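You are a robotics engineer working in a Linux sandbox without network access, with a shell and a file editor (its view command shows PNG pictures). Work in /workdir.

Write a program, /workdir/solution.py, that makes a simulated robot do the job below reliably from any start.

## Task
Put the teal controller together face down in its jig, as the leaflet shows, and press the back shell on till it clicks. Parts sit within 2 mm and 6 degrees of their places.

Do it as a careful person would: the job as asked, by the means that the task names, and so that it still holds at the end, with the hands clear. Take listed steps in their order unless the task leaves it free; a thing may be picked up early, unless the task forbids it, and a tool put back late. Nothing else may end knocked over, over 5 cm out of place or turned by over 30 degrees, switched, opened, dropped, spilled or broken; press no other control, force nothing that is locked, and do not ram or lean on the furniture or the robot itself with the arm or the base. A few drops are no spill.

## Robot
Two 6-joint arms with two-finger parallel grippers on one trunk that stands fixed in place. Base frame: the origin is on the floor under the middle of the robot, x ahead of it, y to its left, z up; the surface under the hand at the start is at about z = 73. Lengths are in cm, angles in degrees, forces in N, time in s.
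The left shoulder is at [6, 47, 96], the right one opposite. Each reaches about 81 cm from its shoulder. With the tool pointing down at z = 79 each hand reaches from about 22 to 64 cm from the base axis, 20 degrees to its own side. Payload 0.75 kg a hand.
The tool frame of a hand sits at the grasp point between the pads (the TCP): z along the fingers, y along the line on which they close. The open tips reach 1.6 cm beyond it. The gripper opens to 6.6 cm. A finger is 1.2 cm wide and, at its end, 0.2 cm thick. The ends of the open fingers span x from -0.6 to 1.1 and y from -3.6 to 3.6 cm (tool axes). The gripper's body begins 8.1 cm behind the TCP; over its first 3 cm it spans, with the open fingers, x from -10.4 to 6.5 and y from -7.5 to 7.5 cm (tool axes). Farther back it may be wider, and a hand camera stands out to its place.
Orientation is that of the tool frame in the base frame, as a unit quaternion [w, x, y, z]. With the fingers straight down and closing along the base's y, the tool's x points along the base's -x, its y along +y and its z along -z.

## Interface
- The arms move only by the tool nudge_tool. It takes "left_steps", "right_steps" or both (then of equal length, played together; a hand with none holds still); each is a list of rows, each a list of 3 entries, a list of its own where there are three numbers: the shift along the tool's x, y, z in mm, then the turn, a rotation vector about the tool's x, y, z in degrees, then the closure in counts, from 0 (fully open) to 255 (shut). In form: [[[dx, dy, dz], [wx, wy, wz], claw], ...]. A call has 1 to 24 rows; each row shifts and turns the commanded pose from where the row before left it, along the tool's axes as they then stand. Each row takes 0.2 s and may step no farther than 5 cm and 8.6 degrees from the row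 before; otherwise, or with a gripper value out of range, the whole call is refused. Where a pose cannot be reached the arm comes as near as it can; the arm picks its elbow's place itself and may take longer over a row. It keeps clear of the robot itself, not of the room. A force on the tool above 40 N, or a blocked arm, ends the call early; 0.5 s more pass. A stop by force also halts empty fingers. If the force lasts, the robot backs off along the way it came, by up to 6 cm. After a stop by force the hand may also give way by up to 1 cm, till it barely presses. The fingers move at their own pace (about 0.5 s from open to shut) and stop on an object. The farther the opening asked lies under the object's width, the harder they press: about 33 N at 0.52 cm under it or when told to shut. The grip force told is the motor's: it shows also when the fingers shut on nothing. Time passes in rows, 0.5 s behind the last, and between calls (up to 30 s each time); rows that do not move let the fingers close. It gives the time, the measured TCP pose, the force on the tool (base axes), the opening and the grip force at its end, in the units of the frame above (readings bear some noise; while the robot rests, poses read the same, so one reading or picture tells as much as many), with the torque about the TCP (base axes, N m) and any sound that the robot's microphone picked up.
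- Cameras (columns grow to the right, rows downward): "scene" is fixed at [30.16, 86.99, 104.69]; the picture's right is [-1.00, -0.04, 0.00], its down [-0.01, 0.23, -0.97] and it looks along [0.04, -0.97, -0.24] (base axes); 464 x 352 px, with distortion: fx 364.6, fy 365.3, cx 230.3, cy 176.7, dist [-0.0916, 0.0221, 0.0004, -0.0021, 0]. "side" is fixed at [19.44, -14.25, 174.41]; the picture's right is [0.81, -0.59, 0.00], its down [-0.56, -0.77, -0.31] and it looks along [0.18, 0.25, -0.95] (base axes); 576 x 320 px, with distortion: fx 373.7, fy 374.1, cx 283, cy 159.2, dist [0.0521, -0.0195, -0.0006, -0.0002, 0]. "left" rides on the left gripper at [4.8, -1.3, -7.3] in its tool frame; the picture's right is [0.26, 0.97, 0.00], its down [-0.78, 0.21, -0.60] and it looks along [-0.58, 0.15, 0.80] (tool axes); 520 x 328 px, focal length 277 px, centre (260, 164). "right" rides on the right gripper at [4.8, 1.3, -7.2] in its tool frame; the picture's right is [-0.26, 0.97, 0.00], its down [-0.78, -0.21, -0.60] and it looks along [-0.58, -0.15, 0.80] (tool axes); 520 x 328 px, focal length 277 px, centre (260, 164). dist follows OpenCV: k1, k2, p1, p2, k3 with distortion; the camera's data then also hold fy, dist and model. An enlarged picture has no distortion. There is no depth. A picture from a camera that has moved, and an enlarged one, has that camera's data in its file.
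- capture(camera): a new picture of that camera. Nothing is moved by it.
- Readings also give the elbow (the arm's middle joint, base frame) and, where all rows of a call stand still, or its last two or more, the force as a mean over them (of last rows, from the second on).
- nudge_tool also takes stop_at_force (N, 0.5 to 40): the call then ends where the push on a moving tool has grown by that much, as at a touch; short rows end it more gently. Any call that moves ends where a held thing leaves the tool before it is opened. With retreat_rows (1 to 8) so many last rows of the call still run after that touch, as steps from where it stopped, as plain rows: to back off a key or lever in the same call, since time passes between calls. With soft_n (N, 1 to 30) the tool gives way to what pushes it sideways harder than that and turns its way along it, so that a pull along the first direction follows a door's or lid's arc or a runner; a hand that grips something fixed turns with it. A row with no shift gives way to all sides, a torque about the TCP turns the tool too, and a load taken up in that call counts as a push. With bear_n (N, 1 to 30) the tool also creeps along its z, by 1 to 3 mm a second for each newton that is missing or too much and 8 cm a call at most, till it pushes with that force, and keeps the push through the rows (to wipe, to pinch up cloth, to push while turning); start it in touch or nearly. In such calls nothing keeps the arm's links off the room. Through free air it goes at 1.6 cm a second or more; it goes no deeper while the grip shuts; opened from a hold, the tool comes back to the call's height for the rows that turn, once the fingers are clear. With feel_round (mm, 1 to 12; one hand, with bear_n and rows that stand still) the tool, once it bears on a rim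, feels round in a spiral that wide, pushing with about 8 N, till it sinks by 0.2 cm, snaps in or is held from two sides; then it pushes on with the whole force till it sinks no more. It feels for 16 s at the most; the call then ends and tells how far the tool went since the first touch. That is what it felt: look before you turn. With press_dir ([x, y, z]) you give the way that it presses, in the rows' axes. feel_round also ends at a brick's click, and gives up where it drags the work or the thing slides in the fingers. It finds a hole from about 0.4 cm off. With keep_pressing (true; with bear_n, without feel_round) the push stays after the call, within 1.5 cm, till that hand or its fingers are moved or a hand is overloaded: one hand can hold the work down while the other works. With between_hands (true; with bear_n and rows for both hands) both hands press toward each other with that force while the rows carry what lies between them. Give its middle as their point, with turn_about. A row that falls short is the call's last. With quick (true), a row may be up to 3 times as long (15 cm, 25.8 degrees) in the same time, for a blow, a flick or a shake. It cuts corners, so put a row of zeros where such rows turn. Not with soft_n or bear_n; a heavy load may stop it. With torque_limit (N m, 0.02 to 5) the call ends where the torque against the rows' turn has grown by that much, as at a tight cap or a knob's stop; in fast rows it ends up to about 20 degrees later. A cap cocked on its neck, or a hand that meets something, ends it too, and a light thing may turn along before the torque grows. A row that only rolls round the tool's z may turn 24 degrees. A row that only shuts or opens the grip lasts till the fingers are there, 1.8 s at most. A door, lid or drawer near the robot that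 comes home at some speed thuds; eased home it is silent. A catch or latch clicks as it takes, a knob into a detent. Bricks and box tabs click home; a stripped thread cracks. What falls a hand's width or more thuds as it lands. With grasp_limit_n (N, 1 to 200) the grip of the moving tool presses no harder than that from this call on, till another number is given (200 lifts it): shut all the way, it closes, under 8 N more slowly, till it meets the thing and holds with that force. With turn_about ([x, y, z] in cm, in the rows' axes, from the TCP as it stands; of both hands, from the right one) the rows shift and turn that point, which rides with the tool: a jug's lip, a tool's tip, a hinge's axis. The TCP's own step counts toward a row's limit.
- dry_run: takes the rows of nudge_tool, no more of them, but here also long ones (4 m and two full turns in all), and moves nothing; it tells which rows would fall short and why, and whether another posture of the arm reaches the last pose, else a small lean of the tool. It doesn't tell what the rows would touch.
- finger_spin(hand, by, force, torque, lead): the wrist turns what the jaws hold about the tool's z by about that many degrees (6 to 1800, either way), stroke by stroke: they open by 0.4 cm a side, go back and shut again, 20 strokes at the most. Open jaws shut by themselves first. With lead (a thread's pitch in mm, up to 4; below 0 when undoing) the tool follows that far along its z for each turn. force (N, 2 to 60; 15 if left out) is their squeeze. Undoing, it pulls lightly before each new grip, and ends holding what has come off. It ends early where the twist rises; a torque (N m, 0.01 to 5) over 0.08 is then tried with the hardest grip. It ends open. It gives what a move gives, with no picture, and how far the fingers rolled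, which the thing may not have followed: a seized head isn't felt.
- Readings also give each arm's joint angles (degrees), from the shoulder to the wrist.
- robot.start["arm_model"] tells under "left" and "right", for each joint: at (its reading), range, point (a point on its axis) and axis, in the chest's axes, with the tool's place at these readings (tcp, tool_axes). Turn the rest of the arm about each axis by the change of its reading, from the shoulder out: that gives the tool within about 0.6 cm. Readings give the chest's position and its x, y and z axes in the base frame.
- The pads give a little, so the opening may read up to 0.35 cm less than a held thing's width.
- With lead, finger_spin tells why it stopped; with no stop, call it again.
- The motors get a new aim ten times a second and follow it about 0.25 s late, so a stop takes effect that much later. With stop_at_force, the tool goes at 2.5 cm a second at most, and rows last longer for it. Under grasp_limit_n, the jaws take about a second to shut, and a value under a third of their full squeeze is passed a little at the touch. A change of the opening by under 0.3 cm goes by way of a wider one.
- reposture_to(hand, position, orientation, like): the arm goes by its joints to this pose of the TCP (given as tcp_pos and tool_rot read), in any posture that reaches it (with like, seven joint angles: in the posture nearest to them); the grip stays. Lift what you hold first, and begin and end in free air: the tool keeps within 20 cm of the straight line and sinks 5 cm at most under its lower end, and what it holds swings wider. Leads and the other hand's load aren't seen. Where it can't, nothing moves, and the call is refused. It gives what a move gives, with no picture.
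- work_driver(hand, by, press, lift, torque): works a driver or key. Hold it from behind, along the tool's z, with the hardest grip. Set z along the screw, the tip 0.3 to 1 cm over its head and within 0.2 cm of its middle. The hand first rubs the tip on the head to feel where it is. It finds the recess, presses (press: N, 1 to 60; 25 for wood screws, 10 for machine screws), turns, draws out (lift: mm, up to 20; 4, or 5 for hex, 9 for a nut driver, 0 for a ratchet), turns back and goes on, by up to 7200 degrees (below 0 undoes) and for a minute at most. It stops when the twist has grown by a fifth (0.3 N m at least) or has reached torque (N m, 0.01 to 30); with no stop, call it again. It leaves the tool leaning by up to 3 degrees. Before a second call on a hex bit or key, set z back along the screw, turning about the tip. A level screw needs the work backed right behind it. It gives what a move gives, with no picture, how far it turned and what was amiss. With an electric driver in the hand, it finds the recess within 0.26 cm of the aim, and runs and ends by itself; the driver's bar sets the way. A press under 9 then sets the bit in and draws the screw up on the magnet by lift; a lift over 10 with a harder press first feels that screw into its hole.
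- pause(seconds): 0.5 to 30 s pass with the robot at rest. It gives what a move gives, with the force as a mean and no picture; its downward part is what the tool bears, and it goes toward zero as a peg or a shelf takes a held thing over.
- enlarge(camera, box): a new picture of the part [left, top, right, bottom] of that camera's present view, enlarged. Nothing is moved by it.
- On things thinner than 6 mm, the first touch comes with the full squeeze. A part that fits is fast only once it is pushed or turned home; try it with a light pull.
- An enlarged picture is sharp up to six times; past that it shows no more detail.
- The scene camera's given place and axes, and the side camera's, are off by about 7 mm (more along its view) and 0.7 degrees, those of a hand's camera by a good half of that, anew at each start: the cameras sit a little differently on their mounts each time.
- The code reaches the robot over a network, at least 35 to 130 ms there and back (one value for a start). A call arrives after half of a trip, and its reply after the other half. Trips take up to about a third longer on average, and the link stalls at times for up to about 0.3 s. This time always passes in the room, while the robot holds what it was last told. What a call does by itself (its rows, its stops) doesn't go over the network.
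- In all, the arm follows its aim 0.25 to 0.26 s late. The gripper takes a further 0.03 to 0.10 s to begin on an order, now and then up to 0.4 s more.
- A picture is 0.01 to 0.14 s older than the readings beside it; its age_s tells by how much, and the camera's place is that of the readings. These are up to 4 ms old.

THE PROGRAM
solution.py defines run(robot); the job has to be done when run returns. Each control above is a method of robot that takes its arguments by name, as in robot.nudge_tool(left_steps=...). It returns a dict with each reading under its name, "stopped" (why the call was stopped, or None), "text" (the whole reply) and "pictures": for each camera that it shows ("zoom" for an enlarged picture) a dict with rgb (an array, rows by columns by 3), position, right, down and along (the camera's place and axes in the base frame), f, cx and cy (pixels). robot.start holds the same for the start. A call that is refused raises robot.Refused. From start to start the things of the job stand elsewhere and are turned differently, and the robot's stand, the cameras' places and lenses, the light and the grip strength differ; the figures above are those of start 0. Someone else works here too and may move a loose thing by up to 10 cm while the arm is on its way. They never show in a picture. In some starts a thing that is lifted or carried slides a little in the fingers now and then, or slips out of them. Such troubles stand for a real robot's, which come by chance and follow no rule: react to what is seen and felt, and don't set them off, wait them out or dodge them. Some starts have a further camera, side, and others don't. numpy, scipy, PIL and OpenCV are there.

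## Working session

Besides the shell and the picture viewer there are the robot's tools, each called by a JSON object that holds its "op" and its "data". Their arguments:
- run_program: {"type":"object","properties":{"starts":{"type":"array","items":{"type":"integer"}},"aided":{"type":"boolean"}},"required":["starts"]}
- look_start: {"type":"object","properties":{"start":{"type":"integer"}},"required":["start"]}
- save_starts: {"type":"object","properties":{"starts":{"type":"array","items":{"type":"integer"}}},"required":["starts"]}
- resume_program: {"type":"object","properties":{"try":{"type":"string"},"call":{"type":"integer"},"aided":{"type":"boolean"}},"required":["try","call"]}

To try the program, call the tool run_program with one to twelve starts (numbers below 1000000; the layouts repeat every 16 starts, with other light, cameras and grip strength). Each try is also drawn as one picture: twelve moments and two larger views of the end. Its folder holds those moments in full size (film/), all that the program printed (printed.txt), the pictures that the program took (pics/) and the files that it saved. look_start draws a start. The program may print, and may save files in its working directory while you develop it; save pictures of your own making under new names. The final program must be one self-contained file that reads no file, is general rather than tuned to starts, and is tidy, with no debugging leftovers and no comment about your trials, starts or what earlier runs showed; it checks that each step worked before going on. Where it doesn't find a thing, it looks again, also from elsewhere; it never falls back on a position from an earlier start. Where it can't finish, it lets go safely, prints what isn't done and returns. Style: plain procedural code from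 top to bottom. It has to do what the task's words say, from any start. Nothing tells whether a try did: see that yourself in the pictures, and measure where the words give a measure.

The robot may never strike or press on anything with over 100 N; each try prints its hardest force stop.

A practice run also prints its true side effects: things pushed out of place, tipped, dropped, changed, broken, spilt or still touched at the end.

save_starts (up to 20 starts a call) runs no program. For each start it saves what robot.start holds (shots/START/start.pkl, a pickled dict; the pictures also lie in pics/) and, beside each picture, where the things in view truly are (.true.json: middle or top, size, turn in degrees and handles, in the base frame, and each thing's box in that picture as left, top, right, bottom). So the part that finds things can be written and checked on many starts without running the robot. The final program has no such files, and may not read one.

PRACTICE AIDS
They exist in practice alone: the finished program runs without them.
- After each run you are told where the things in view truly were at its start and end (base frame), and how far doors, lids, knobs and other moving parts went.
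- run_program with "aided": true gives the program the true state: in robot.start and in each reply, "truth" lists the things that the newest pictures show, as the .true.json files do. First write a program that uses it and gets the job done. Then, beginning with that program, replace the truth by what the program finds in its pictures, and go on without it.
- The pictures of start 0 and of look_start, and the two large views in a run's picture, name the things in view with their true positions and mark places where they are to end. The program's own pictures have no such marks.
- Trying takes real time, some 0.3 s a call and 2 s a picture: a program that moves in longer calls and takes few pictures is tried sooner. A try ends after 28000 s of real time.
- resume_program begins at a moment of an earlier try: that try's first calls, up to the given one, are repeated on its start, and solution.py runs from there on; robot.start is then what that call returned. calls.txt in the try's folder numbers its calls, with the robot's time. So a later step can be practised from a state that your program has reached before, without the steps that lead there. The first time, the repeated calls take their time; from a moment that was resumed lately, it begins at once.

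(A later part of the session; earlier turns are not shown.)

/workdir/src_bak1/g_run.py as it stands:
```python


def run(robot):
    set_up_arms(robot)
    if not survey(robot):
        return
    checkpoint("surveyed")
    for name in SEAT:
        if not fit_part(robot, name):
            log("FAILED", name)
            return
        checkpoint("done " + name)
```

```bash
cd /workdir; cat src/f_handle.py
```

```text
# ---------------------------------------------------------------- handling

def widest_opening(name, tool, width):
    heights = obstacles(name)[1]
    for extra in (1.6, 1.1):
        opening = min(width + extra, FULL_OPEN)
        if clearance(tool, finger_points(opening), heights) > 0:
            return opening
    return min(width + .7, FULL_OPEN)


def approach(robot, hand, name, grip, start):
    """Brings the open fingers round the thing. Returns False where it turns out to lie otherwise than planned."""
    spin = pose(v=turn_of(PLACE[name][:3, :3].T @ start[:3, :3]))

    def tool():
        T = PLACE[name] @ spin
        is_round = name in RINGS or name == "key"
        return T @ flat(0, 0, 0, twist(inv(T) @ start)[5] * is_round) @ grip["pose"]

    make_room(robot, hand)
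    planned = tool()
    travel(robot, hand, raised(planned, HOVER), claw_for(widest_opening(name, planned, grip["width"])))
    if not examine(robot, hand, name, PLACE[name]):
        STATUS[name] = "lost"
        return False
    change = twist(inv(planned) @ tool())
    if norm(change[:3]) > 2 or norm(change[3:]) > 12 or np.isinf(strain(hand, tool())):
        log("lies otherwise", change)
        return False
    tips = apply(tool(), finger_points(grip["width"]))[:, 2].min()
    top = apply(PLACE[name], MODEL[name]["skin"])[:, 2].max()
    settle(robot, hand, raised(tool(), np.clip(top - tips, 0, 1.3) + .3), (.3, .15, .3, 2.5), PINCH)
    if not examine(robot, hand, name, PLACE[name], .6):
        lift(robot, hand, HOVER)
        return False
    settled = settle(robot, hand, tool(), (.12, .05 if name in RINGS else .1, .07, 2), PINCH)
    if name in ("sheet", "board") and clearance(tool(), finger_points(grip["width"]), ROOM["ground"]) < .1:
        sink(robot, hand, .4)
    return settled


def check_load(robot, hand):
    """Looks how the hand's load sits in the fingers. Returns whether it is there."""
    arm = ARM[hand]
    name = arm["load"]
    tilt = .4 if name in RINGS else 2
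    T = tool_at(hand) @ arm["held"]
    found = glance(robot, hand, name, [(turned(name, T, 4), [.2, .2, .2, tilt, tilt, 6], 0)], .3, .6)
    if not found or found["quality"] < .8:
        swung = [tool_at(hand) @ pose(PINCH, (0, angle, 0)) @ pose(-np.array(PINCH)) @ arm["held"] for angle in (0, -12, 12, -25, 25)]
        slid = glance(robot, hand, name, [(turned(name, T, 8), [.5, .5, .5, 10, 10, 10], .04) for T in swung], 1.2, .62)
        found = max(found, slid, key=lambda f: f["quality"] if f else 0)
    if found:
        held = inv(tool_at(hand, found["view"]["q"])) @ found["pose"]
        log("held change", twist(inv(arm["held"]) @ held), "opening", arm["opening"])
        arm["held"] = held
    return bool(found)


def let_go(robot, hand, status="loose", rise=HOVER):
    """Opens the fingers a little and draws them off upward."""
    arm = ARM[hand]
    narrow = status == "laid" and arm["load"] in ("sheet", "board")     # wider fingers would wedge in the shell
    note_release(hand, status)
    set_fingers(robot, hand, arm["opening"] + .34 if narrow else arm["width"] + .6)
    lift(robot, hand, rise)


def pick(robot, hand, name, grip, start):
    """Takes the thing up. Returns whether the hand holds it."""
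    arm, before = ARM[hand], PLACE[name]
    askew = name == "back" and distance_to_seat(name) < 1.5
    if not approach(robot, hand, name, grip, start):
        return False
    if askew:       # the shell hides the jig, which was last seen together with it
        relative = twist(inv(before) @ PLACE["jig"])
        PLACE["jig"] = flat(*PLACE[name][:3, 3], yaw_of(PLACE[name])) @ flat(*relative[:3], yaw_of(inv(before) @ PLACE["jig"]))
    set_fingers(robot, hand, 0, grasp_limit_n=grip["squeeze"])
    held = nearest_twin(name, inv(tool_at(hand)) @ PLACE[name], inv(grip["pose"]))
    held[1, 3] = inv(grip["pose"])[1, 3]
    log("shut", arm["opening"], STATE["last"][hand + "_finger_force"], "grip error", twist(grip["pose"] @ held))
    arm.update(load=name, held=held, width=grip["width"])
    if name in ("sheet", "board") and abs(PLACE[name][2, 3] - MAT_TOP - .9) < .35 and distance_to_seat(name) > 8:
        np.maximum.at(ROOM["ground"], cells_of(apply(PLACE[name], MODEL[name]["skin"] * [1, .6, 0])), MAT_TOP + .9)
    if abs(arm["opening"] - grip["width"] + .1) < .45:
        lift(robot, hand, 1.5)
        if check_load(robot, hand):
            return True
        lift(robot, hand, PLACE[name][2, 3] - (tool_at(hand) @ held)[2, 3])
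    let_go(robot, hand)
    return False


def put_down(robot, hand, name):
    """Sets the held thing down on the mat, where it can be taken up again in a better grip."""
    arm = ARM[hand]
    lift(robot, hand, 1)
    grip = dict(pose=inv(arm["held"]) @ pose((0, 0, -.6)), width=arm["width"], cost=0)
    stop = plan_stop(name, tool_at(hand) @ arm["held"], obstacles(), [grip], [hand])[4]
    log("STOP", stop if stop is None else stop[:3, 3])
    if stop is None:
        return
    stop = twins(name, stop)[grip_costs(hand, name, stop, [grip], obstacles()).argmin()]
    travel(robot, hand, raised(stop, 2.5) @ inv(arm["held"]))
    check_load(robot, hand)
    settle(robot, hand, raised(stop, .5) @ inv(arm["held"]), (.4, .4, .2, 3), arm["held"][:3, 3])
    sink(robot, hand, .9)
    log("put down at", (tool_at(hand) @ arm["held"])[:3, 3])
    let_go(robot, hand)


def shove(robot, name):
    """Pushes a thing that no grip can take to where one can. Returns False where there is no way to."""
    cost, hand, first, last, end = plan_shove(name)
    log("SHOVE", name, cost, hand)
    if not np.isfinite(cost):
        return False
    before = PLACE[name]
    make_room(robot, hand)
    travel(robot, hand, raised(first, HOVER), claw=250)
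    examine(robot, hand, name, before)
    shift = pose(centre(name, PLACE[name]) - centre(name, before))
    settle(robot, hand, shift @ raised(first, .5), (.3, .3, .2, 3), TIP)
    settle(robot, hand, shift @ first, (.3, .3, .1, 3), TIP)
    follow(robot, hand, line(hand, tool_at(hand), shift @ last), .6)
    PLACE[name], STATUS[name] = shift @ end, "lost"
    follow(robot, hand, line(hand, tool_at(hand), pose((first - last)[:3, 3] / 5 + [0, 0, HOVER]) @ tool_at(hand)), 1)
    return True


def shift_jig(robot):
    """Slides the jig a little, by one of its posts, if its seats are hard to reach. Returns whether it set about it."""
    goal = handier_place()
    if goal is None:
        return False
    cost, hand, grip, start = best_move("jig", on_ground("jig", PLACE["jig"]), goal, obstacles("jig"), GRIPS["jig"])
    if np.isfinite(cost) and approach(robot, hand, "jig", grip, start):
        set_fingers(robot, hand, 0, grasp_limit_n=grip["squeeze"])
        move = flat(*goal[:2, 3], 0, yaw_of(goal)) @ inv(flat(*PLACE["jig"][:2, 3], 0, yaw_of(PLACE["jig"])))
        before = tool_at(hand)
        follow(robot, hand, line(hand, before, move @ before), .5)
        PLACE["jig"] = tool_at(hand) @ inv(before) @ PLACE["jig"]
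        set_fingers(robot, hand, grip["width"] + 1)
        lift(robot, hand, HOVER)
        look_aslant(robot, hand, centre("jig", PLACE["jig"]))
        if not examine(robot, hand, "jig", PLACE["jig"], 3):
            STATUS["jig"] = "lost"
        log("DRAGGED", twist(inv(goal) @ PLACE["jig"]))
    return np.isfinite(cost)


def distance_to_seat(name):
    return norm((PLACE[name] - goal_of(name))[:2, 3])


def vantage(hand, over):
    """A tool pose near over from which the jig shows past the hand's load, and the load not against its seat."""
    view = dict(wide_view(hand), opening=ARM[hand]["opening"])
    view["free"] = unhidden(view)
    hide_load(view)
    P = apply(PLACE["jig"], MODEL["jig"]["skin"][::97])
    shifts = np.array(list(itertools.product(range(-12, 13, 2), range(-12, 13, 2), (0, 2, 5))))
    shifts = shifts[norm(shifts[:, :2], axis=1) > 2.5]
    tools = np.array([pose(shift) @ over for shift in shifts])
    share = np.array([in_sight(view, apply(inv(T @ mount(hand)), P), ()).mean() for T in tools])
    cost = strain(hand, tools) / 2 + norm(shifts, axis=1) / 2 + 40 * np.maximum(.55 - share, 0)
    return tools[(cost + 99 * (clearance(tools, hand_points(hand), obstacles()[2]) < 1)).argmin()]


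def sight_jig_again(robot, hand, reach=2, spin=8):
    """Looks whether the jig stands about where it stood, and notes its pose."""
    found = glance(robot, hand, "jig", [(turned("jig", PLACE["jig"], spin), [.5, .5, .5, 1, 1, 3], 0)], reach, .55)
    if not found or found["seen"] < .67:
        return False
    log("jig change", twist(inv(PLACE["jig"]) @ found["pose"]))
    PLACE["jig"] = found["pose"]
    return True


def regain_jig(robot, hand):
    """Looks for the jig all round the place where it stood, past what the hand holds."""
    last, over = PLACE["jig"], raised(tool_at(hand), 6)
    for shift in at(np.r_[[[0, 0]], circle(0, 0, 7, 5)], 0):
        PLACE["jig"] = pose(shift) @ last
        travel(robot, hand, vantage(hand, over))
        if sight_jig_again(robot, hand, 12, 45):
            return True
    PLACE["jig"] = last
    return False


def sight_seat(robot, hand, name):
    """Refines the pose of what the held part goes into, from just above it. Returns whether it showed."""
    view = snap(robot, hand, corners(name, goal_of(name), 2.5))
    hide_load(view)
    holder, T = SEAT[name][0], inv(camera(view)) @ PLACE["jig"]
    T, seen, share, _ = fit(view, MODEL["jig"], T, [.1, .1, .05, .2, .2, .5], .2)
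    shown(view, MODEL["jig"], T, "seat change %s seen %.2f share %.2f" % (twist(inv(PLACE["jig"]) @ camera(view) @ T), seen, share))
    if is_small(name):
        own = dict(MODEL["jig"], edges=apply(FITTED[holder], MODEL[holder]["edges"]))
        T = fit(view, own, T, [.04, .04, .03, .2, .2, .4], .05)[0]
    if seen > .62:
        PLACE["jig"] = camera(view) @ T
    return seen > .62 or share < .03


def downhill(hand):
    """The way that the load goes, per degree, when only the shoulder lowers the arm."""
    return hand_jacobian(hand, ARM[hand]["held"][:3, 3] if ARM[hand]["load"] else TIP)[:3, 1]


def sink(robot, hand, depth):
    """Lowers the load by the shoulder alone, which stops at a light touch."""
    slide(robot, hand, np.array([0, -depth / downhill(hand)[2], 0, 0, 0, 0]), .5, free=False)


def rub(robot, hand, shift, radius, depth):
    """Circles the load about a point that lies shift (x, y) away, bearing down lightly as if to sink by depth."""
    arm = ARM[hand]
    J = hand_jacobian(hand, arm["held"][:3, 3]) * [1, 0, 0, 1, 1, 1] * np.array([1, 1, .3, .05, .05, .1])[:, None]
    sideways = np.linalg.solve(J.T @ J + np.eye(6) * 1e-4, J.T)[:, :2]
    path = np.vstack([circle(*shift, radius, 8), circle(*shift, radius / 2, 4), shift]) @ sideways.T
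    aims = arm["q"] + arm["sag"] + path + np.sign(np.diff(path, axis=0, prepend=0).round(3)) * DRAG
    send(robot, hand, aims + [0, DRAG[1] - depth / downhill(hand)[2], 0, 0, 0, 0])


def feel_in(robot, hand, name, spin):
    """Lowers the held part onto its seat, again and again till it goes in. Returns whether it did."""
    arm, (_, _, entry, release) = ARM[hand], SEAT[name]
    point, inside, step = arm["held"][:3, 3], -min(.28, entry - .2), .1 if name == "key" else .06

    def off():
        return (tool_at(hand) @ arm["held"])[:3, 3] - raised(goal_of(name), entry)[:3, 3]

    for dither in ((0, 0), (0, 0), (1, 0), (-1, 0), (0, 1), (0, -1)):
        if not sight_seat(robot, hand, name):
            return False
        way, aside = downhill(hand), turn([0, 0, yaw_of(tool_at(hand))])[:, :2] @ dither * step
        above = pose(way * .3 / way[2] + aside) @ raised(goal_of(name) @ spin, entry) @ inv(arm["held"])
        settle(robot, hand, above, (.06, .06, .12, 1.5 if is_small(name) else .6), point, way)
        log("before", off())
        sink(robot, hand, off()[2] + .4)
        log("after", off(), arm["force"])
        if inside < off()[2] < -.1:
            sink(robot, hand, .3)
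            log("further", off(), arm["force"])
        if off()[2] > inside and name != "key":
            rub(robot, hand, -off()[:2], .1, off()[2] + .45)
            log("rubbed", off(), arm["force"])
        if off()[2] < inside:
            sight_seat(robot, hand, name)
            log("seen at", off())
        if off()[2] < inside + .03:
            for _ in range(3):
                rise = release - entry - off()[2]
                if rise < -.12 or rise > .08 and name in ("sheet", "board"):
                    slide(robot, hand, np.linalg.solve(hand_jacobian(hand, point), [0, 0, rise, 0, 0, 0]), .5, free=False)
            log("down", off(), arm["force"])
            return True
        sink(robot, hand, -.45)
    return False


def hook_on(robot, hand, spin):
    """Sets the back shell down a little beyond its place with its far edge low, draws it against the tabs and levels it."""
    arm, goal, way = ARM[hand], goal_of("back") @ spin, downhill(hand)
    point, far = arm["held"][:3, 3], np.sign(goal[:3, :2].T @ (goal[:3, 3] - SHOULDER[hand]))

    def tool(x, y, roll, z=0):
        return goal @ pose((far[0] * x, far[1] * y, z), (-far[1] * roll, 0, 0)) @ inv(arm["held"])

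    settle(robot, hand, pose(way * .35 / way[2]) @ tool(.2, .3, 3, .3), (.07, .1, .12, .7), point, way)
    log("above", twist(inv(goal) @ tool_at(hand) @ arm["held"]), far)
    sink(robot, hand, .6)
    log("sunk", twist(inv(goal) @ tool_at(hand) @ arm["held"]), arm["force"])
    CLICKS.clear()
    down = arm["sag"] + bearing(hand, point, [0, 0, -5])
    for stroke in ([(.2, 0, 3), (.2, -.3, 3), (.2, -.6, 3)], [(.2, -.6, 2), (.2, -.6, 1), (.2, -.5, 0)],
                   [(0, -.4, 0), (-.3, -.4, 0), (-.6, -.4, 0)], [(-.3, -.2, 0), (0, 0, 0)]):
        if not CLICKS:
            send(robot, hand, np.repeat([joints_for(hand, tool(*step)) + down for step in stroke], 2, 0))
            log("stroke", twist(inv(goal) @ tool_at(hand) @ arm["held"]), arm["force"])
    send(robot, hand, [arm["q"] + arm["sag"]])
    return True


def insert(robot, hand, name):
    """Carries the held part to its seat and lets it go in there. Returns whether it did."""
    arm, (_, _, entry, release) = ARM[hand], SEAT[name]

    def tool(height):
        return raised(goal_of(name) @ spin, entry + height) @ inv(arm["held"])

    for attempt in range(3):
        grip = dict(pose=inv(arm["held"]), width=arm["width"])
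        cost = grip_costs(hand, name, raised(goal_of(name), release), [grip], obstacles())[:, 0]
        cost = np.minimum(cost, 50 + grip_costs(hand, name, goal_of(name), [grip])[:, 0])
        spin = twins(name, np.eye(4))[cost.argmin()]
        if np.isinf(cost.min()):
            return False
        if name != "back" or distance_to_seat(name) > 1.5:
            travel(robot, hand, vantage(hand, tool(2.5)))
            if not check_load(robot, hand):
                return False
            if not sight_jig_again(robot, hand):
                if not regain_jig(robot, hand):
                    STATUS["jig"] = "lost"
                    return False
                continue
        travel(robot, hand, tool(2))
        checkpoint("over " + name)
        settle(robot, hand, tool(.6), (.2, .2, .25, 2), arm["held"][:3, 3])
        if hook_on(robot, hand, spin) if name == "back" else feel_in(robot, hand, name, spin):
            let_go(robot, hand, "laid", 2.5)
            return True
        lift(robot, hand, 2)
    return False


def sight_in_seat(robot, hand, name):
    """Finds the jig and then the part at its seat, from where the hand is. Returns the part's sighting or None."""
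    seat = inv(PLACE["jig"]) @ nearest_twin(name, goal_of(name), PLACE[name])
    view, whole = snap(robot, hand, corners("jig", PLACE["jig"], 1)), joined(MODEL["jig"], MODEL[name], seat)
    own = dict(whole, edges=whole["edges"][:-len(MODEL[name]["edges"])])
    T, seen, share = max((fit(view, own, inv(camera(view)) @ PLACE["jig"] @ pose(shift), [.4, .4, .3, 1, 1, 2], .3)[:3]
                          for shift in at(np.r_[[[0, 0]], circle(0, 0, .4, 6)], 0)), key=lambda f: f[1])
    shown(view, own, T, "under %s seen %.2f share %.2f" % (twist(inv(PLACE["jig"]) @ camera(view) @ T), seen, share))
    if seen < .6:
        return None
    PLACE["jig"] = camera(view) @ T
    goal = PLACE["jig"] @ seat
    amiss = [raised(goal, h) for h in (.3, .7)]
    if is_small(name):
        amiss += [raised(goal, SEAT[name][2] - .3) @ pose(v=tip) for tip in at(circle(0, 0, 28, 6), 0)]
    return glance(robot, hand, name, [(turned(name, goal, 3), [.1, .1, .05, .5, .5, 4], 0)]
                  + [([T], [.2, .2, .3, 8, 8, 4], .04) for T in amiss], .4, .6)


def check_seat(robot, name):
    """Looks whether the part sits right, from a second side if in doubt; if so it becomes a part of the jig."""
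    hand, eyes = min(HANDS, key=lambda hand: norm((tool_at(hand) - PLACE["jig"])[:3, 3])), []
    for _ in range(2):
        look_aslant(robot, hand, (centre(name, goal_of(name)) + centre("jig", PLACE["jig"])) / 2, eyes)
        eyes.append((tool_at(hand) @ mount(hand))[:3, 3])
        found = sight_in_seat(robot, hand, name)
        if not found:
            continue
        # Distance is the least sure part of a sighting, so the part is slid along the line of sight to its seat's height.
        PLACE[name], ray = found["pose"], centre(name, found["pose"]) - eyes[-1]
        goal = nearest_twin(name, goal_of(name), PLACE[name])
        high = (inv(goal) @ PLACE[name])[2, 3]
        miss = twist(inv(goal) @ pose(-ray * high / ray[2]) @ PLACE[name])
        log("SEATED", name, miss, "%.2f" % high, STATE["truth"].get(name, {}).get("foot_top_z"), STATE["truth"].get(name, {}).get("tilt"))
        if found["seen"] > .72 and norm(miss[:2]) < (.22 if is_small(name) else .3) and abs(high) < .35 and norm(miss[3:5]) < 7:
            seat = inv(PLACE["jig"]) @ goal
            return fix_on_jig(name, seat @ flat(*miss[:2], 0, miss[5]) if name in ("sheet", "board") else seat)
    STATUS[name] = "loose" if found else "lost"


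def fix_on_jig(name, seat):
    FITTED[name], STATUS[name], MODEL["jig"] = seat, "fitted", joined(MODEL["jig"], MODEL[name], seat)
    del PLACE[name]


def take_off_jig(name, status):
    """Makes a part count as a thing of its own again."""
    PLACE[name], STATUS[name], MODEL["jig"] = goal_of(name), status, jig_model()
    del FITTED[name]
    for other in list(FITTED)[1:]:
        MODEL["jig"] = joined(MODEL["jig"], MODEL[other], FITTED[other])


def press(robot, point, force):
    """Presses on a point from above with shut fingers."""
    tools = fingertip_poses(point)
    costs = [strain(hand, tools) + strain(hand, raised(tools, HOVER)) / 4 + 30 * (1 + tools[:, 2, 2])
             + norm(joints_for(hand, tools) - ARM[hand]["q"], axis=1) / 100 for hand in HANDS]
    k, best = np.unravel_index(np.nan_to_num(costs, nan=np.inf).argmin(), (2, len(tools)))
    hand, tool, arm = HANDS[k], tools[best], ARM[HANDS[k]]
    make_room(robot, hand)
    travel(robot, hand, raised(tool, 2), claw=250)
    settle(robot, hand, raised(tool, .5), (.3, .3, .2, 3), TIP)
    sink(robot, hand, .9)
    for share in (.3, .7, 1, 0):
        send(robot, hand, [arm["q"] + arm["sag"] + bearing(hand, TIP, [0, 0, -force * share])], .5, give=9)
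        log("PRESS", share * force, apply(tool_at(hand), TIP) - point, arm["force"])
    lift(robot, hand, HOVER)
```

```bash
cd /workdir; cat src/g_run.py; cat sumry.py; cat brief.sh; cat ed.py; cat chk.sh
```

```text
# ---------------------------------------------------------------- the job

def recover(robot):
    """Gets the hands into free air after a mishap."""
    for hand, arm in ARM.items():
        if arm["troubled"]:
            arm["troubled"] = False
            lift(robot, hand, 2.5)


def fetch(robot, name):
    """Takes a loose part a step toward its seat. Returns False where it can't be got at."""
    if (name == "front" or np.isinf(least_cost(name, goal_of(name), fitting(name)))) and shift_jig(robot):
        return True
    cost, hand, grip, start, stop = plan_move(name)
    log("PLAN", name, "%.1f" % cost, hand, grip and "lean %.0f" % (np.arcsin(grip["pose"][2, 0]) / RAD), grip and grip["width"], stop if stop is None else stop[:2, 3])
    if np.isinf(cost):
        return shove(robot, name)
    if pick(robot, hand, name, grip, start) and stop is not None:
        put_down(robot, hand, name)
    return True


def next_step(robot, name):
    """Does what the part's present state calls for. Returns False where nothing more can be done."""
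    recover(robot)
    for hand in HANDS:
        if ARM[hand]["load"]:
            if not insert(robot, hand, name):
                put_down(robot, hand, name)
            return True
    if STATUS["jig"] == "lost":
        return search(robot, "jig")
    if STATUS[name] == "laid":
        check_seat(robot, name)
        return True
    return search(robot, name) if STATUS[name] == "lost" else fetch(robot, name)


def fit_part(robot, name):
    """Gets one part into its seat. Returns whether it sits there."""
    for _ in range(30):
        try:
            if STATUS[name] == "fitted" or not next_step(robot, name):
                break
        except Mishap:
            pass
    return STATUS[name] == "fitted"


def press_home(robot):
    """Presses the back shell down: in the middle, and at its ends if it hasn't clicked yet. Returns whether it has."""
    for x in (0, 4, -4):
        try:
            recover(robot)
            press(robot, apply(goal_of("back"), [x, 0, 1.7]), 20)
        except Mishap:
            pass
        if CLICKS:
            return True
    return False


def assemble(robot):
    """Does the job. Returns what isn't done, or None."""
    if not survey(robot):
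        return "the jig wasn't found, so nothing is put together"
    checkpoint("surveyed")
    return carry_on(robot)


def carry_on(robot):
    for name in SEAT:
        if not fit_part(robot, name):
            return "not fitted: " + ", ".join(part for part in SEAT if part not in FITTED)
        checkpoint("done " + name)
    for _ in range(3):
        if press_home(robot):
            return None
        take_off_jig("back", "loose")
        if not fit_part(robot, "back"):
            break
    return "the back shell hasn't clicked home"


def clear_hands(robot):
    """Puts down whatever is still held and takes both hands away."""
    for _ in range(3):
        try:
            recover(robot)
            for hand in HANDS:
                if ARM[hand]["load"]:
                    put_down(robot, hand, ARM[hand]["load"])
                park(robot, hand)
            return
        except Mishap:
            pass


def run(robot):
    set_up_arms(robot)
    undone = assemble(robot)
    clear_hands(robot)
    print("Not done: " + undone if undone else "The controller is put together and its back shell has clicked home.")
import sys,re,glob
# one line per run: time, parts done, notable events
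for d in sys.argv[1:]:
    L=open(d+'/log.txt').read().split('\n'); out=[]; 
    for l in L:
        m=re.match(r'\s*([\d.]+) c(\d+) (.*)',l)
        if not m: continue
        t,c,x=m.groups(); w=x.split()
        if x.startswith('CHECKPOINT done'): out.append('|')
        elif x.startswith('CHECKPOINT surv'): out.append('sv%d|'%float(t))
        elif w[0]=='PLAN': out.append(w[1][:3]+('*' if x.endswith(']') else ''))
        elif w[0]=='before': out.append('.')
        elif w[0]=='rubbed': out.append('r')
        elif w[0]=='above': out.append('h')
        elif w[0] in('SLIPPED','CRASH','SHOVE','DRAGGED','unsettled'): out.append(f' {w[0]}@{c} ')
        elif w[0]=='STOPPED' and 'left the tool' not in x: out.append(f' STOP@{c} ')
        elif w[0]=='SOUND': out.append(f'<{w[-1]}>')
        elif w[0]=='candidate': out.append('?')
        elif w[0]=='SEATED': out.append('s')
        elif x.startswith('lies otherwise'): out.append('~')
        elif x.startswith('PRESS 20'): out.append('P')
        elif w[0]=='END': out.append(' END%d c%s'%(float(t),c))
    print(d.split('/')[-1],''.join(out))
#!/bin/bash
# brief.sh rundir from-pattern : very compact log
sed -n "/${2:-surveyed}/,\$p" $1/log.txt | grep -v '^   #\|holder change\|CHECKPOINT over\|settled [0-9] ' | sed 's/^ *[0-9.]* c/c/; s/ next.*\] yaw/ yaw/; s/ [0-9]\.[0-9]s$//; s/ tilt(true) 0//; s/\([^0-9]\)0\./\1./g; s/\[ */[/g; s/ *\]/]/g; s/see#/#/; s/ share / sh /; s/ paint / p /; s/ seen / s /; s/ None//; s/ opening / o /' | tr -s ' ' | cut -c1-${3:-120}
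def sub(f,a,b,n=1):
    s=open(f).read(); assert s.count(a)>=1,(f,a); open(f,'w').write(s.replace(a,b,n))
def between(f,a,b,new):
    s=open(f).read(); i=s.index(a); j=s.index(b,i+1) if b else len(s); open(f,'w').write(s[:i]+new+s[j:])
A,B,C,D,E_,F,G,H=['/workdir/src/'+f+'.py' for f in 'a_motion b_models c_vision d_plan e_find f_handle g_run'.split()]+['/workdir/harness.py']
#!/bin/bash
# undefined-name check
cd /workdir; cat src/[a-y]_*.py > /tmp/all.py; python3 - <<'P'
import ast,builtins
src=open('/tmp/all.py').read(); t=ast.parse(src)
defined=set(dir(builtins))|{'log','trace','shown','checkpoint','STATE'}
for n in ast.walk(t):
    if isinstance(n,(ast.FunctionDef,ast.ClassDef)): defined.add(n.name)
    if isinstance(n,ast.Name) and not isinstance(n.ctx,ast.Load): defined.add(n.id)
    if isinstance(n,ast.arg): defined.add(n.arg)
    if isinstance(n,ast.alias): defined.add(n.asname or n.name)
    if isinstance(n,ast.ExceptHandler) and n.name: defined.add(n.name)
used={n.id for n in ast.walk(t) if isinstance(n,ast.Name) and isinstance(n.ctx,ast.Load)}
print('undefined',used-defined)
top={n.name for n in t.body if isinstance(n,ast.FunctionDef)}
print('unused',top-used-{'run'})
for f in t.body:
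    if isinstance(f,ast.FunctionDef):
        loc={n.id for n in ast.walk(f) if isinstance(n,ast.Name) and not isinstance(n.ctx,ast.Load)}|{n.arg for n in ast.walk(f) if isinstance(n,ast.arg)}
        called={n.func.id for n in ast.walk(f) if isinstance(n,ast.Call) and isinstance(n.func,ast.Name)}
        if loc&top&called: print('shadow',f.name,loc&top&called)
P
```

{"op": "run_program", "data": {"starts": [34,35,38,42,44,45,46,47], "aided": true}}

```text
start 34: the program ran to its end; ended at 1204 s after 817 calls; force stops 1, the hardest at 40 N; side effects: none; picture: runs/031_start34/film.png
truly, at the start (base frame, cm): controller jig middle [56.7, -6.2, 74.5], turned 107.0 degrees; front shell middle [56.6, 15.8, 74.5], turned -176.0 degrees; orange pad button middle [45.8, 22.4, 74.2], turned 78.0 degrees; white pad button middle [51.3, 7.6, 74.2], turned 149.0 degrees; purple pad button middle [44.5, 2.7, 74.2], turned -37.0 degrees; yellow pad button middle [30.1, 9.7, 73.6], turned 91.0 degrees; direction key middle [44.8, 14.2, 74.2], turned 93.0 degrees; rubber key sheet middle [40.5, -9.0, 74.7], turned -94.0 degrees; main board middle [57.5, -30.5, 74.8], turned -97.0 degrees; pouch battery middle [50.2, -20.8, 74.0], turned 85.0 degrees; vibration motor middle [53.0, -44.1, 74.1], turned -168.0 degrees; back shell middle [35.6, -27.7, 74.5], turned 95.0 degrees; project mat middle [48.0, -11.0, 73.7], turned -90.0 degrees
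truly, at the end (base frame, cm): controller jig middle [52.3, -8.8, 74.5], turned 87.0 degrees; front shell middle [52.3, -8.9, 75.6], turned -93.0 degrees; orange pad button middle [52.6, -3.6, 74.9], turned 147.0 degrees; white pad button middle [53.7, -4.9, 74.9], turned 169.0 degrees; purple pad button middle [52.4, -6.1, 74.9], turned -73.0 degrees; yellow pad button middle [51.2, -4.8, 74.9], turned -67.0 degrees; direction key middle [52.1, -12.9, 74.9], turned 87.0 degrees; rubber key sheet middle [52.2, -8.9, 75.8], turned -92.0 degrees; main board middle [52.1, -9.1, 76.6], turned -93.0 degrees; pouch battery middle [52.1, -5.2, 77.0], turned -93.0 degrees; vibration motor middle [51.4, -12.9, 77.2], turned -98.0 degrees; back shell middle [35.6, -27.7, 74.5], turned 95.0 degrees; project mat middle [48.0, -11.0, 73.7], turned -90.0 degrees
Not done: not fitted: motor, back

start 35: the program ran to its end; ended at 819 s after 521 calls; force stops 0; side effects: none; picture: runs/031_start35/film.png
truly, at the start (base frame, cm): controller jig middle [52.0, -6.0, 74.5], turned -90.0 degrees; front shell middle [57.5, 13.0, 74.5], turned -84.0 degrees; orange pad button middle [35.8, 22.0, 74.2], turned 168.0 degrees; white pad button middle [50.4, 19.7, 74.2], turned -149.0 degrees; purple pad button middle [38.1, 28.6, 74.2], turned 75.0 degrees; yellow pad button middle [36.3, 6.2, 74.2], turned 23.0 degrees; direction key middle [31.6, -8.5, 74.1], turned -84.0 degrees; rubber key sheet middle [40.5, -4.0, 74.7], turned -94.0 degrees; main board middle [57.5, -25.5, 74.8], turned -97.0 degrees; pouch battery middle [60.1, -6.5, 74.0], turned -31.0 degrees; vibration motor middle [36.3, -14.4, 74.1], turned -36.0 degrees; back shell middle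 [49.6, -32.1, 74.5], turned -91.0 degrees; project mat middle [48.0, -6.0, 73.7], turned -90.0 degrees
truly, at the end (base frame, cm): controller jig middle [52.1, -6.0, 74.5], turned -90.0 degrees; front shell middle [52.1, -6.0, 75.6], turned -90.0 degrees; white pad button middle [53.4, -2.0, 74.9], turned -91.0 degrees; purple pad button middle [52.1, -3.3, 74.9], turned -28.0 degrees; direction key middle [52.2, -10.0, 74.9], turned -180.0 degrees; rubber key sheet middle [52.2, -6.0, 75.8], turned -89.0 degrees; main board middle [52.1, -6.0, 76.3], turned -89.0 degrees; pouch battery middle [52.1, -2.1, 76.6], turned -89.0 degrees; vibration motor middle [52.2, -10.2, 76.7], turned -89.0 degrees; back shell middle [52.1, -6.0, 76.7], turned -90.0 degrees
The controller is put together and its back shell has clicked home.

start 38: the program ran to its end; ended at 1103 s after 634 calls; force stops 0; side effects: none; picture: runs/031_start38/film.png
truly, at the start (base frame, cm): controller jig middle [53.0, 7.0, 74.5], turned 91.0 degrees; front shell middle [35.6, 31.0, 74.5], turned -125.0 degrees; orange pad button middle [51.8, 24.9, 74.2], turned -70.0 degrees; white pad button middle [54.5, 29.4, 74.2], turned 55.0 degrees; purple pad button middle [33.8, -1.6, 74.2], turned 34.0 degrees; yellow pad button middle [60.3, -2.4, 74.2], turned 91.0 degrees; direction key middle [47.7, 27.4, 74.2], turned 3.0 degrees; rubber key sheet middle [40.5, 1.0, 74.7], turned -94.0 degrees; main board middle [57.5, -20.5, 74.8], turned -97.0 degrees; pouch battery middle [33.9, -16.7, 74.0], turned 161.0 degrees; vibration motor middle [44.8, -10.4, 74.1], turned 73.0 degrees; back shell middle [36.0, -27.6, 74.5], turned 63.0 degrees; project mat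 middle [48.0, -1.0, 73.7], turned -90.0 degrees
truly, at the end (base frame, cm): controller jig middle [52.9, 7.0, 74.5], turned 91.0 degrees; front shell middle [53.0, 7.0, 75.6], turned -89.0 degrees; direction key middle [53.1, 3.0, 74.9], turned 91.0 degrees; rubber key sheet middle [53.0, 7.0, 75.8], turned -90.0 degrees; main board middle [52.9, 7.0, 76.3], turned -89.0 degrees; pouch battery middle [52.8, 11.0, 76.6], turned -89.0 degrees; vibration motor middle [44.8, -10.4, 74.1], turned 73.0 degrees; back shell middle [36.0, -27.6, 74.5], turned 63.0 degrees
Not done: not fitted: motor, back

start 42: the program ran to its end; ended at 959 s after 629 calls; force stops 0; side effects: none; picture: runs/031_start42/film.png
truly, at the start (base frame, cm): controller jig middle [54.8, -7.6, 74.5], turned -80.0 degrees; front shell middle [58.7, 10.7, 74.5], turned -102.0 degrees; orange pad button middle [45.8, -23.0, 74.2], turned 25.0 degrees; white pad button middle [32.3, -0.4, 74.2], turned -69.0 degrees; purple pad button middle [36.1, 19.2, 74.2], turned 28.0 degrees; yellow pad button middle [30.1, -4.1, 73.6], turned -104.0 degrees; direction key middle [46.1, 18.3, 74.2], turned -17.0 degrees; rubber key sheet middle [40.5, -4.0, 74.7], turned -94.0 degrees; main board middle [57.5, -25.5, 74.8], turned -97.0 degrees; pouch battery middle [36.1, 5.7, 74.0], turned 148.0 degrees; vibration motor middle [50.1, -36.9, 74.1], turned -61.0 degrees; back shell middle [39.7, -34.6, 74.5], turned 88.0 degrees; project mat middle [48.0, -6.0, 73.7], turned -90.0 degrees
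truly, at the end (base frame, cm): controller jig middle [54.6, -7.7, 74.5], turned -80.0 degrees; front shell middle [54.5, -7.8, 75.6], turned -80.0 degrees; purple pad button middle [54.1, -5.1, 74.9], turned 123.0 degrees; direction key middle [55.3, -11.7, 74.9], turned -80.0 degrees; rubber key sheet middle [54.5, -7.7, 75.8], turned -79.0 degrees; main board middle [54.5, -7.8, 76.3], turned -80.0 degrees; pouch battery middle [53.8, -3.8, 76.6], turned -80.0 degrees; vibration motor middle [55.2, -11.9, 76.7], turned -80.0 degrees; back shell middle [54.5, -7.8, 76.7], turned 100.0 degrees
The controller is put together and its back shell has clicked home.

start 44: the program ran to its end; ended at 518 s after 350 calls; force stops 0; side effects: pad white is still touched; picture: runs/031_start44/film.png
truly, at the start (base frame, cm): controller jig middle [46.3, 4.2, 74.5], turned -102.0 degrees; front shell middle [44.8, 25.2, 74.5], turned 101.0 degrees; orange pad button middle [27.8, -11.8, 74.2], turned -142.0 degrees; white pad button middle [37.2, 13.3, 74.2], turned -153.0 degrees; purple pad button middle [52.2, 17.9, 74.2], turned 13.0 degrees; yellow pad button middle [30.2, 17.2, 74.2], turned -177.0 degrees; direction key middle [55.8, 0.2, 74.2], turned -23.0 degrees; rubber key sheet middle [35.5, -4.0, 74.7], turned -94.0 degrees; main board middle [52.5, -25.5, 74.8], turned -97.0 degrees; pouch battery middle [51.3, -35.5, 74.0], turned -118.0 degrees; vibration motor middle [35.2, -15.3, 74.1], turned -108.0 degrees; back shell middle [33.7, -30.0, 74.5], turned -162.0 degrees; project mat middle [43.0, -6.0, 73.7], turned -90.0 degrees
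truly, at the end (base frame, cm): controller jig middle [45.6, 5.2, 74.5], turned -100.0 degrees; front shell middle [45.6, 5.2, 76.0], turned -101.0 degrees; orange pad button middle [46.6, 10.3, 75.1], turned -114.0 degrees; white pad button middle [46.4, 6.3, 78.7], turned 12.0 degrees; purple pad button middle [46.3, 7.9, 74.9], turned 55.0 degrees; yellow pad button middle [30.2, 17.2, 74.2], turned -177.0 degrees; direction key middle [44.8, 1.2, 75.4], turned -11.0 degrees; rubber key sheet middle [35.5, -4.0, 74.7], turned -94.0 degrees; main board middle [52.5, -25.5, 74.8], turned -97.0 degrees; pouch battery middle [51.3, -35.5, 74.0], turned -118.0 degrees; vibration motor middle [35.2, -15.3, 74.1], turned -108.0 degrees; back shell middle [33.7, -30.0, 74.5], turned -162.0 degrees; project mat middle [43.0, -6.0, 73.7], turned -90.0 degrees; controller leaflet middle [72.3, 3.9, 86.3], turned -87.0 degrees
CRASH

start 45: the program ran to its end; ended at 553 s after 338 calls; force stops 0; side effects: none; picture: runs/031_start45/film.png
truly, at the start (base frame, cm): controller jig middle [52.0, -11.0, 74.5], turned -90.0 degrees; front shell middle [57.5, 8.0, 74.5], turned -84.0 degrees; orange pad button middle [42.0, 12.3, 74.2], turned 21.0 degrees; white pad button middle [32.3, 17.8, 74.2], turned -54.0 degrees; purple pad button middle [32.4, 12.9, 74.2], turned 43.0 degrees; yellow pad button middle [44.3, 17.9, 74.2], turned -122.0 degrees; direction key middle [31.5, 3.4, 74.0], turned -101.0 degrees; rubber key sheet middle [40.5, -9.0, 74.7], turned -94.0 degrees; main board middle [57.5, -30.5, 74.8], turned -97.0 degrees; pouch battery middle [52.5, -40.6, 74.0], turned 158.0 degrees; vibration motor middle [44.7, -42.3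, 74.1], turned 116.0 degrees; back shell middle [34.8, -33.6, 74.5], turned 87.0 degrees; project mat middle [48.0, -11.0, 73.7], turned -90.0 degrees
truly, at the end (base frame, cm): controller jig middle [52.0, -11.0, 74.5], turned -90.0 degrees; front shell middle [52.0, -11.1, 75.6], turned -90.0 degrees; orange pad button middle [52.0, -5.8, 74.9], turned 36.0 degrees; white pad button middle [50.7, -12.6, 75.5], turned -38.0 degrees; purple pad button middle [52.0, -8.3, 74.9], turned -68.0 degrees; direction key middle [52.0, -15.0, 74.9], turned -90.0 degrees; rubber key sheet middle [40.5, -9.0, 74.7], turned -94.0 degrees; main board middle [57.5, -30.5, 74.8], turned -97.0 degrees; pouch battery middle [52.5, -40.6, 74.0], turned 158.0 degrees; vibration motor middle [44.7, -42.3, 74.1], turned 116.0 degrees; back shell middle [34.8, -33.6, 74.5], turned 87.0 degrees; project mat middle [48.0, -11.0, 73.7], turned -90.0 degrees
Not done: not fitted: white, yellow, sheet, board, battery, motor, back

start 46: the program ran to its end; ended at 1104 s after 724 calls; force stops 0; side effects: none; picture: runs/031_start46/film.png
truly, at the start (base frame, cm): controller jig middle [52.0, -1.0, 74.5], turned -90.0 degrees; front shell middle [42.8, 31.0, 74.5], turned -172.0 degrees; orange pad button middle [60.0, 26.0, 74.2], turned 94.0 degrees; white pad button middle [32.7, -3.0, 74.2], turned 24.0 degrees; purple pad button middle [41.0, -8.4, 74.2], turned 117.0 degrees; yellow pad button middle [50.0, 21.0, 74.2], turned -77.0 degrees; direction key middle [32.9, 21.5, 74.2], turned -155.0 degrees; rubber key sheet middle [40.5, 1.0, 74.7], turned -94.0 degrees; main board middle [57.5, -20.5, 74.8], turned -97.0 degrees; pouch battery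 middle [46.5, -17.0, 74.0], turned 20.0 degrees; vibration motor middle [64.4, -25.1, 74.0], turned -38.0 degrees; back shell middle [54.4, -33.3, 74.5], turned 163.0 degrees; project mat middle [48.0, -1.0, 73.7], turned -90.0 degrees
truly, at the end (base frame, cm): controller jig middle [52.0, -0.9, 74.5], turned -90.0 degrees; front shell middle [52.0, -0.8, 75.6], turned -91.0 degrees; purple pad button middle [52.0, 1.9, 74.9], turned 132.0 degrees; direction key middle [51.9, -4.8, 74.9], turned 180.0 degrees; rubber key sheet middle [52.0, -0.8, 75.8], turned -92.0 degrees; main board middle [52.0, -0.8, 76.3], turned -90.0 degrees; pouch battery middle [52.1, 3.2, 76.6], turned -90.0 degrees; vibration motor middle [45.3, -3.1, 74.1], turned -105.0 degrees; back shell middle [54.4, -33.3, 74.5], turned 163.0 degrees
Not done: not fitted: motor, back

start 47: the program ran to its end; ended at 585 s after 327 calls; force stops 0; side effects: pad rubber is still touched; picture: runs/031_start47/film.png
truly, at the start (base frame, cm): controller jig middle [52.0, -1.0, 74.5], turned -90.0 degrees; front shell middle [57.5, 18.0, 74.5], turned -84.0 degrees; orange pad button middle [38.1, 24.9, 74.2], turned 166.0 degrees; white pad button middle [45.6, 27.1, 74.2], turned 87.0 degrees; purple pad button middle [42.8, 10.1, 74.2], turned 100.0 degrees; yellow pad button middle [51.9, 28.1, 74.2], turned -19.0 degrees; direction key middle [31.3, -1.6, 74.0], turned -29.0 degrees; rubber key sheet middle [40.5, 1.0, 74.7], turned -94.0 degrees; main board middle [57.5, -20.5, 74.8], turned -97.0 degrees; pouch battery middle [40.3, -28.4, 74.0], turned 107.0 degrees; vibration motor middle [38.1, -8.4, 74.1], turned -19.0 degrees; back shell middle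 [38.5, -17.2, 74.5], turned -161.0 degrees; project mat middle [48.0, -1.0, 73.7], turned -90.0 degrees
truly, at the end (base frame, cm): controller jig middle [52.1, -1.0, 74.5], turned -90.0 degrees; front shell middle [52.1, -1.0, 75.6], turned -90.0 degrees; purple pad button middle [52.1, 1.7, 74.9], turned 140.0 degrees; direction key middle [52.1, -5.0, 74.9], turned 180.0 degrees; rubber key sheet middle [26.4, -40.0, 98.2], turned -2.0 degrees; main board middle [57.5, -20.5, 74.8], turned -97.0 degrees; pouch battery middle [40.3, -28.4, 74.0], turned 107.0 degrees; vibration motor middle [38.1, -8.4, 74.1], turned -19.0 degrees; back shell middle [38.5, -17.2, 74.5], turned -161.0 degrees
Not done: not fitted: sheet, board, battery, motor, back
```

```bash
cd /workdir; python3 sumry.py runs/031_*; grep -A22 CRASH runs/031_start44/log.txt | cut -c1-160
```

```text
031_start34 sv174| DRAGGED@85 fro*fro.s|key*key.s|pur.rs|ora.s|whi.rs|yel~yel*yel.rs|she.s|boa.s|bat.s|mot.r.r.r.r.r.r.r. STOP@559 mot unsettled@610 mot~mot????mot?mot?mot~mot~mot~mot~mot????mot~mot????mot????mot???????mot.?mot~mot~ END1204 c817
031_start35 sv182|fro*fro.s|key~key~key*~key.s|pur.s|ora.s|whi.rs|yel.rs|she.s|boa SLIPPED@349 ?boa.s|batbat.s|mot.rs|bach<snap><pop>s|<snap>P END818 c521
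031_start38 sv188|fro.rs|key.s|pur.s|ora.s|whi.rs|yel*yel<thud> SLIPPED@291 ?yel*yel.rs|she.s|boa*boa.s|bat*bat.rs|mot*mot*??mot~mot~mot*~mot?mot*??mot????mot~mot*????mot??mot*????mot*????mot SHOVE@633  END1103 c634
031_start42 sv170|fro SHOVE@68 ?fro*fro.rs|key*key...s|pur.s|ora.s|whi.rs|yel~yel*yel.s|she.rs|boa.s|bat*bat.s|mot.s|bachs|PPPbach<snap>sP END959 c629
031_start44 sv162|fro.s|key*key.s|pur.s|ora.rs|whiwhi~whi.sswhiwhi~whi unsettled@318 whi?whi?whi CRASH@350  END517 c350
031_start45 sv180|fro*fro.r.s|key~key.s|pur.rs|ora.s|whi.r.r.r.r.r.r.rsswhi SHOVE@337  END553 c338
031_start46 sv168|fro.s|key*key........s|pur.s|ora.rs|whi.r.s|yel.rs|she.rs|boa.s|bat*bat.s|mot*~mot SHOVE@491 ?mot.rssmotmot??mot?mot????mot????mot???mot????mot????mot????mot??mot?mot???? END1104 c724
031_start47 sv184|fro.s|key~key.s|pur.s|ora.s|whi.s|yel.rs|she END585 c327
 517.5 c350 CRASH Traceback (most recent call last):
  File "/workdir/harness.py", line 82, in run
    try: (experiment if 'experiment' in globals() else _run)(robot)
         ~~~~~~~~~~~~~~~~~~~~~~~~~~~~~~~~~~~~~~~~~~~~~~~~~~~^^^^^^^
  File "/workdir/src/g_run.py", line 104, in run
    undone = assemble(robot)
  File "/workdir/src/g_run.py", line 71, in assemble
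    return carry_on(robot)
  File "/workdir/src/g_run.py", line 76, in carry_on
    if not fit_part(robot, name):
           ~~~~~~~~^^^^^^^^^^^^^
  File "/workdir/src/g_run.py", line 46, in fit_part
    if STATUS[name] == "fitted" or not next_step(robot, name):
                                       ~~~~~~~~~^^^^^^^^^^^^^
  File "/workdir/src/g_run.py", line 31, in next_step
    if not insert(robot, hand, name):
           ~~~~~~^^^^^^^^^^^^^^^^^^^
  File "/workdir/src/f_handle.py", line 312, in insert
    travel(robot, hand, tool(2))
    ~~~~~~^^^^^^^^^^^^^^^^^^^^^^
  File "/workdir/src/d_plan.py", line 302, in travel
    shares = np.linspace(0, 1, int(abs(b - a).max() / 4) + 2)
                               ~~~^^^^^^^^^^^^^^^^^^^^^^
```

```bash
cd /workdir; ./brief.sh runs/031_start34 "done sheet" 150 | head -75
```

```text
c391 CHECKPOINT done sheet
c391 PLAN board .5 right lean 25 4.8
c393 #94 board r r1.5 q .89 s .84 p .29 sh .88 yaw -.1 z .05
c396 #95 board r r.6 q .91 s .85 p .40 sh .83 yaw -.1 z .05
c400 shut 4.7 18.5 grip error [.02 . -.05 -.54 .12 .29]
c402 #96 board r r.3 q .92 s .84 p .56 sh .74 yaw -97.7 tilt .4 
c402 held change [-.12 . .05 -.24 .41 -.73] o 4.7
c404 #97 board r r.3 q .88 s .84 p .32 sh .74 yaw -89.6 tilt 1.2 
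c404 held change [. -.01 -.02 .16 -.06 -.02] o 4.7
c405 #98 jig r r2.0 q .73 s .80 p 1.00 sh .29 yaw -89.4 tilt .8 
c405 jig change [.05 .03 .07 .31 .1 .08]
c409 #99 seat change [-.01 .01 .03 -.18 -.31 .02] s .82 sh .16
c415 before [.12 .08 .37]
c416 after [-.15 -.02 -.47] [-5.2 -3.8 2.3]
c417 #100 seat change [.01 -.05 -.03 .14 -.14 -.06] s .80 sh .29
c417 s at [-.08 -.01 -.45]
c418 down [.05 .06 -.34] [10.8 6.5 -4.4]
c422 #101 under [-.02 .03 -.04 .14 .15 -.08] s .79 sh .95
c423 #102 board r r.4 q .94 s .85 p .97 sh .98 yaw -.4 z .01
c423 SEATED board [-.09 -. . -.92 -.23 .09] .15 [76.0, 76.5] 0
c423 CHECKPOINT done board
c423 PLAN battery 2.9 right lean 25 2.6
c427 #103 battery r r1.5 q .95 s .86 p 1.00 sh 1.00 yaw .3 z .07
c430 #104 battery r r.6 q .95 s .86 p 1.00 sh 1.00 yaw .3 z .06
c433 shut 2.55 9.8 grip error [-.02 . .03 .59 .5 -.23]
c435 #105 battery r r.3 q .93 s .84 p 1.00 sh .72 yaw 84.7 tilt 1.2 
c435 held change [-.03 . -.02 -.3 -.7 -.49] o 2.55
c438 #106 battery r r.3 q .95 s .86 p .78 sh .65 yaw -89.5 tilt 1.9 
c438 held change [-. .01 -.01 .95 .61 .03] o 2.55
c439 #107 jig r r2.0 q .87 s .78 p .68 sh .53 yaw -89.4 tilt .3 
c439 jig change [.02 -.03 .07 -.56 .1 .12]
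c443 #108 seat change [-.01 .01 . .21 -.23 .18] s .77 sh .32
c449 before [.01 .07 .21]
c450 after [-.11 -.02 -.37] [-2.5 -.7 .9]
c451 #109 seat change [-.03 . -.01 .47 -.2 .32] s .79 sh .32
c451 s at [-.05 -.02 -.36]
c451 down [-.05 -.02 -.36] [-2.5 -.7 .9]
c455 #110 under [-.06 . -.12 -.16 .33 -.69] s .76 sh .89
c456 #111 battery r r.4 q .89 s .80 p 1.00 sh .94 yaw -.2 z .16
c456 SEATED battery [-.01 -.12 . .37 -.84 .34] .19 [76.1, 77.0] 0
c456 CHECKPOINT done battery
c456 PLAN motor 1.0 right lean 15 2.6
c460 #112 motor r r1.5 q .92 s .83 p 1.00 sh 1.00 yaw -.2 z .08
c463 #113 motor r r.6 q .90 s .81 p 1.00 sh 1.00 yaw -.7 z .05
c466 shut 2.52 12.0 grip error [-. -.01 .02 .05 -.38 -.17]
c468 #114 motor r r.3 q .91 s .82 p .71 sh .74 yaw -168.2 tilt 8.5 
c468 held change [.02 -.16 -.18 -8.33 -1.78 .36] o 2.52
c470 #115 motor r r.3 q .82 s .74 p .51 sh .78 yaw -89.5 tilt 6.2 
c470 held change [-.08 .16 .31 .76 6.09 -.16] o 2.52
c471 #116 jig r r2.0 q .88 s .79 p .68 sh .71 yaw -89.0 tilt .7 
c471 jig change [.02 -.02 .03 -.11 .11 .57]
c476 #117 seat change [-. -.01 .02 -.01 .1 -.19] s .80 sh .46
c479 before [.08 .1 .31]
c480 after [.05 .13 .02] [-5.9 -5.7 7.1]
c481 rubbed [.06 .14 .03] [-4.4 -4.7 7.]
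c483 #118 seat change [-.04 -. -.07 -.11 .21 -.23] s .79 sh .46
c486 before [.02 .02 .2]
c487 after [-.02 -.01 -.02] [-2.5 -2.7 4.3]
c488 rubbed [-. .02 -.06] [-7.5 -6.8 5.6]
c490 #119 seat change [-.07 . -.02 -.13 .15 -.29] s .79 sh .45
c496 before [.08 .1 .31]
c497 after [.02 -. -.06] [-5.7 -5.9 4.3]
c498 rubbed [.1 .02 -.07] [-3.3 -3.9 4.8]
c500 #120 seat change [-.07 -. -.05 -.27 .08 -.27] s .76 sh .46
c503 before [.04 .06 .28]
c504 after [.01 -.04 -.06] [-3.6 -3.9 3.8]
c505 rubbed [.07 -.02 -.08] [-2.4 -2.8 5.]
c507 #121 seat change [-.01 -.06 -.06 -.36 .14 -.32] s .75 sh .46
c509 before [.02 .06 .21]
c510 after [-. .11 .04] [-3.8 -2.8 4.2]
c511 rubbed [-.01 .11 .03] [-2.4 -2.2 5.7]
c513 #122 seat change [-.04 -.03 -.07 -.26 .19 -.52] s .76 sh .45
c514 before [.11 .02 .36]
c515 after [. -.05 -.05] [-2.3 -1.5 3.2]
c516 rubbed [.06 -.01 -.1] [-1.9 -2.4 4.4]
```

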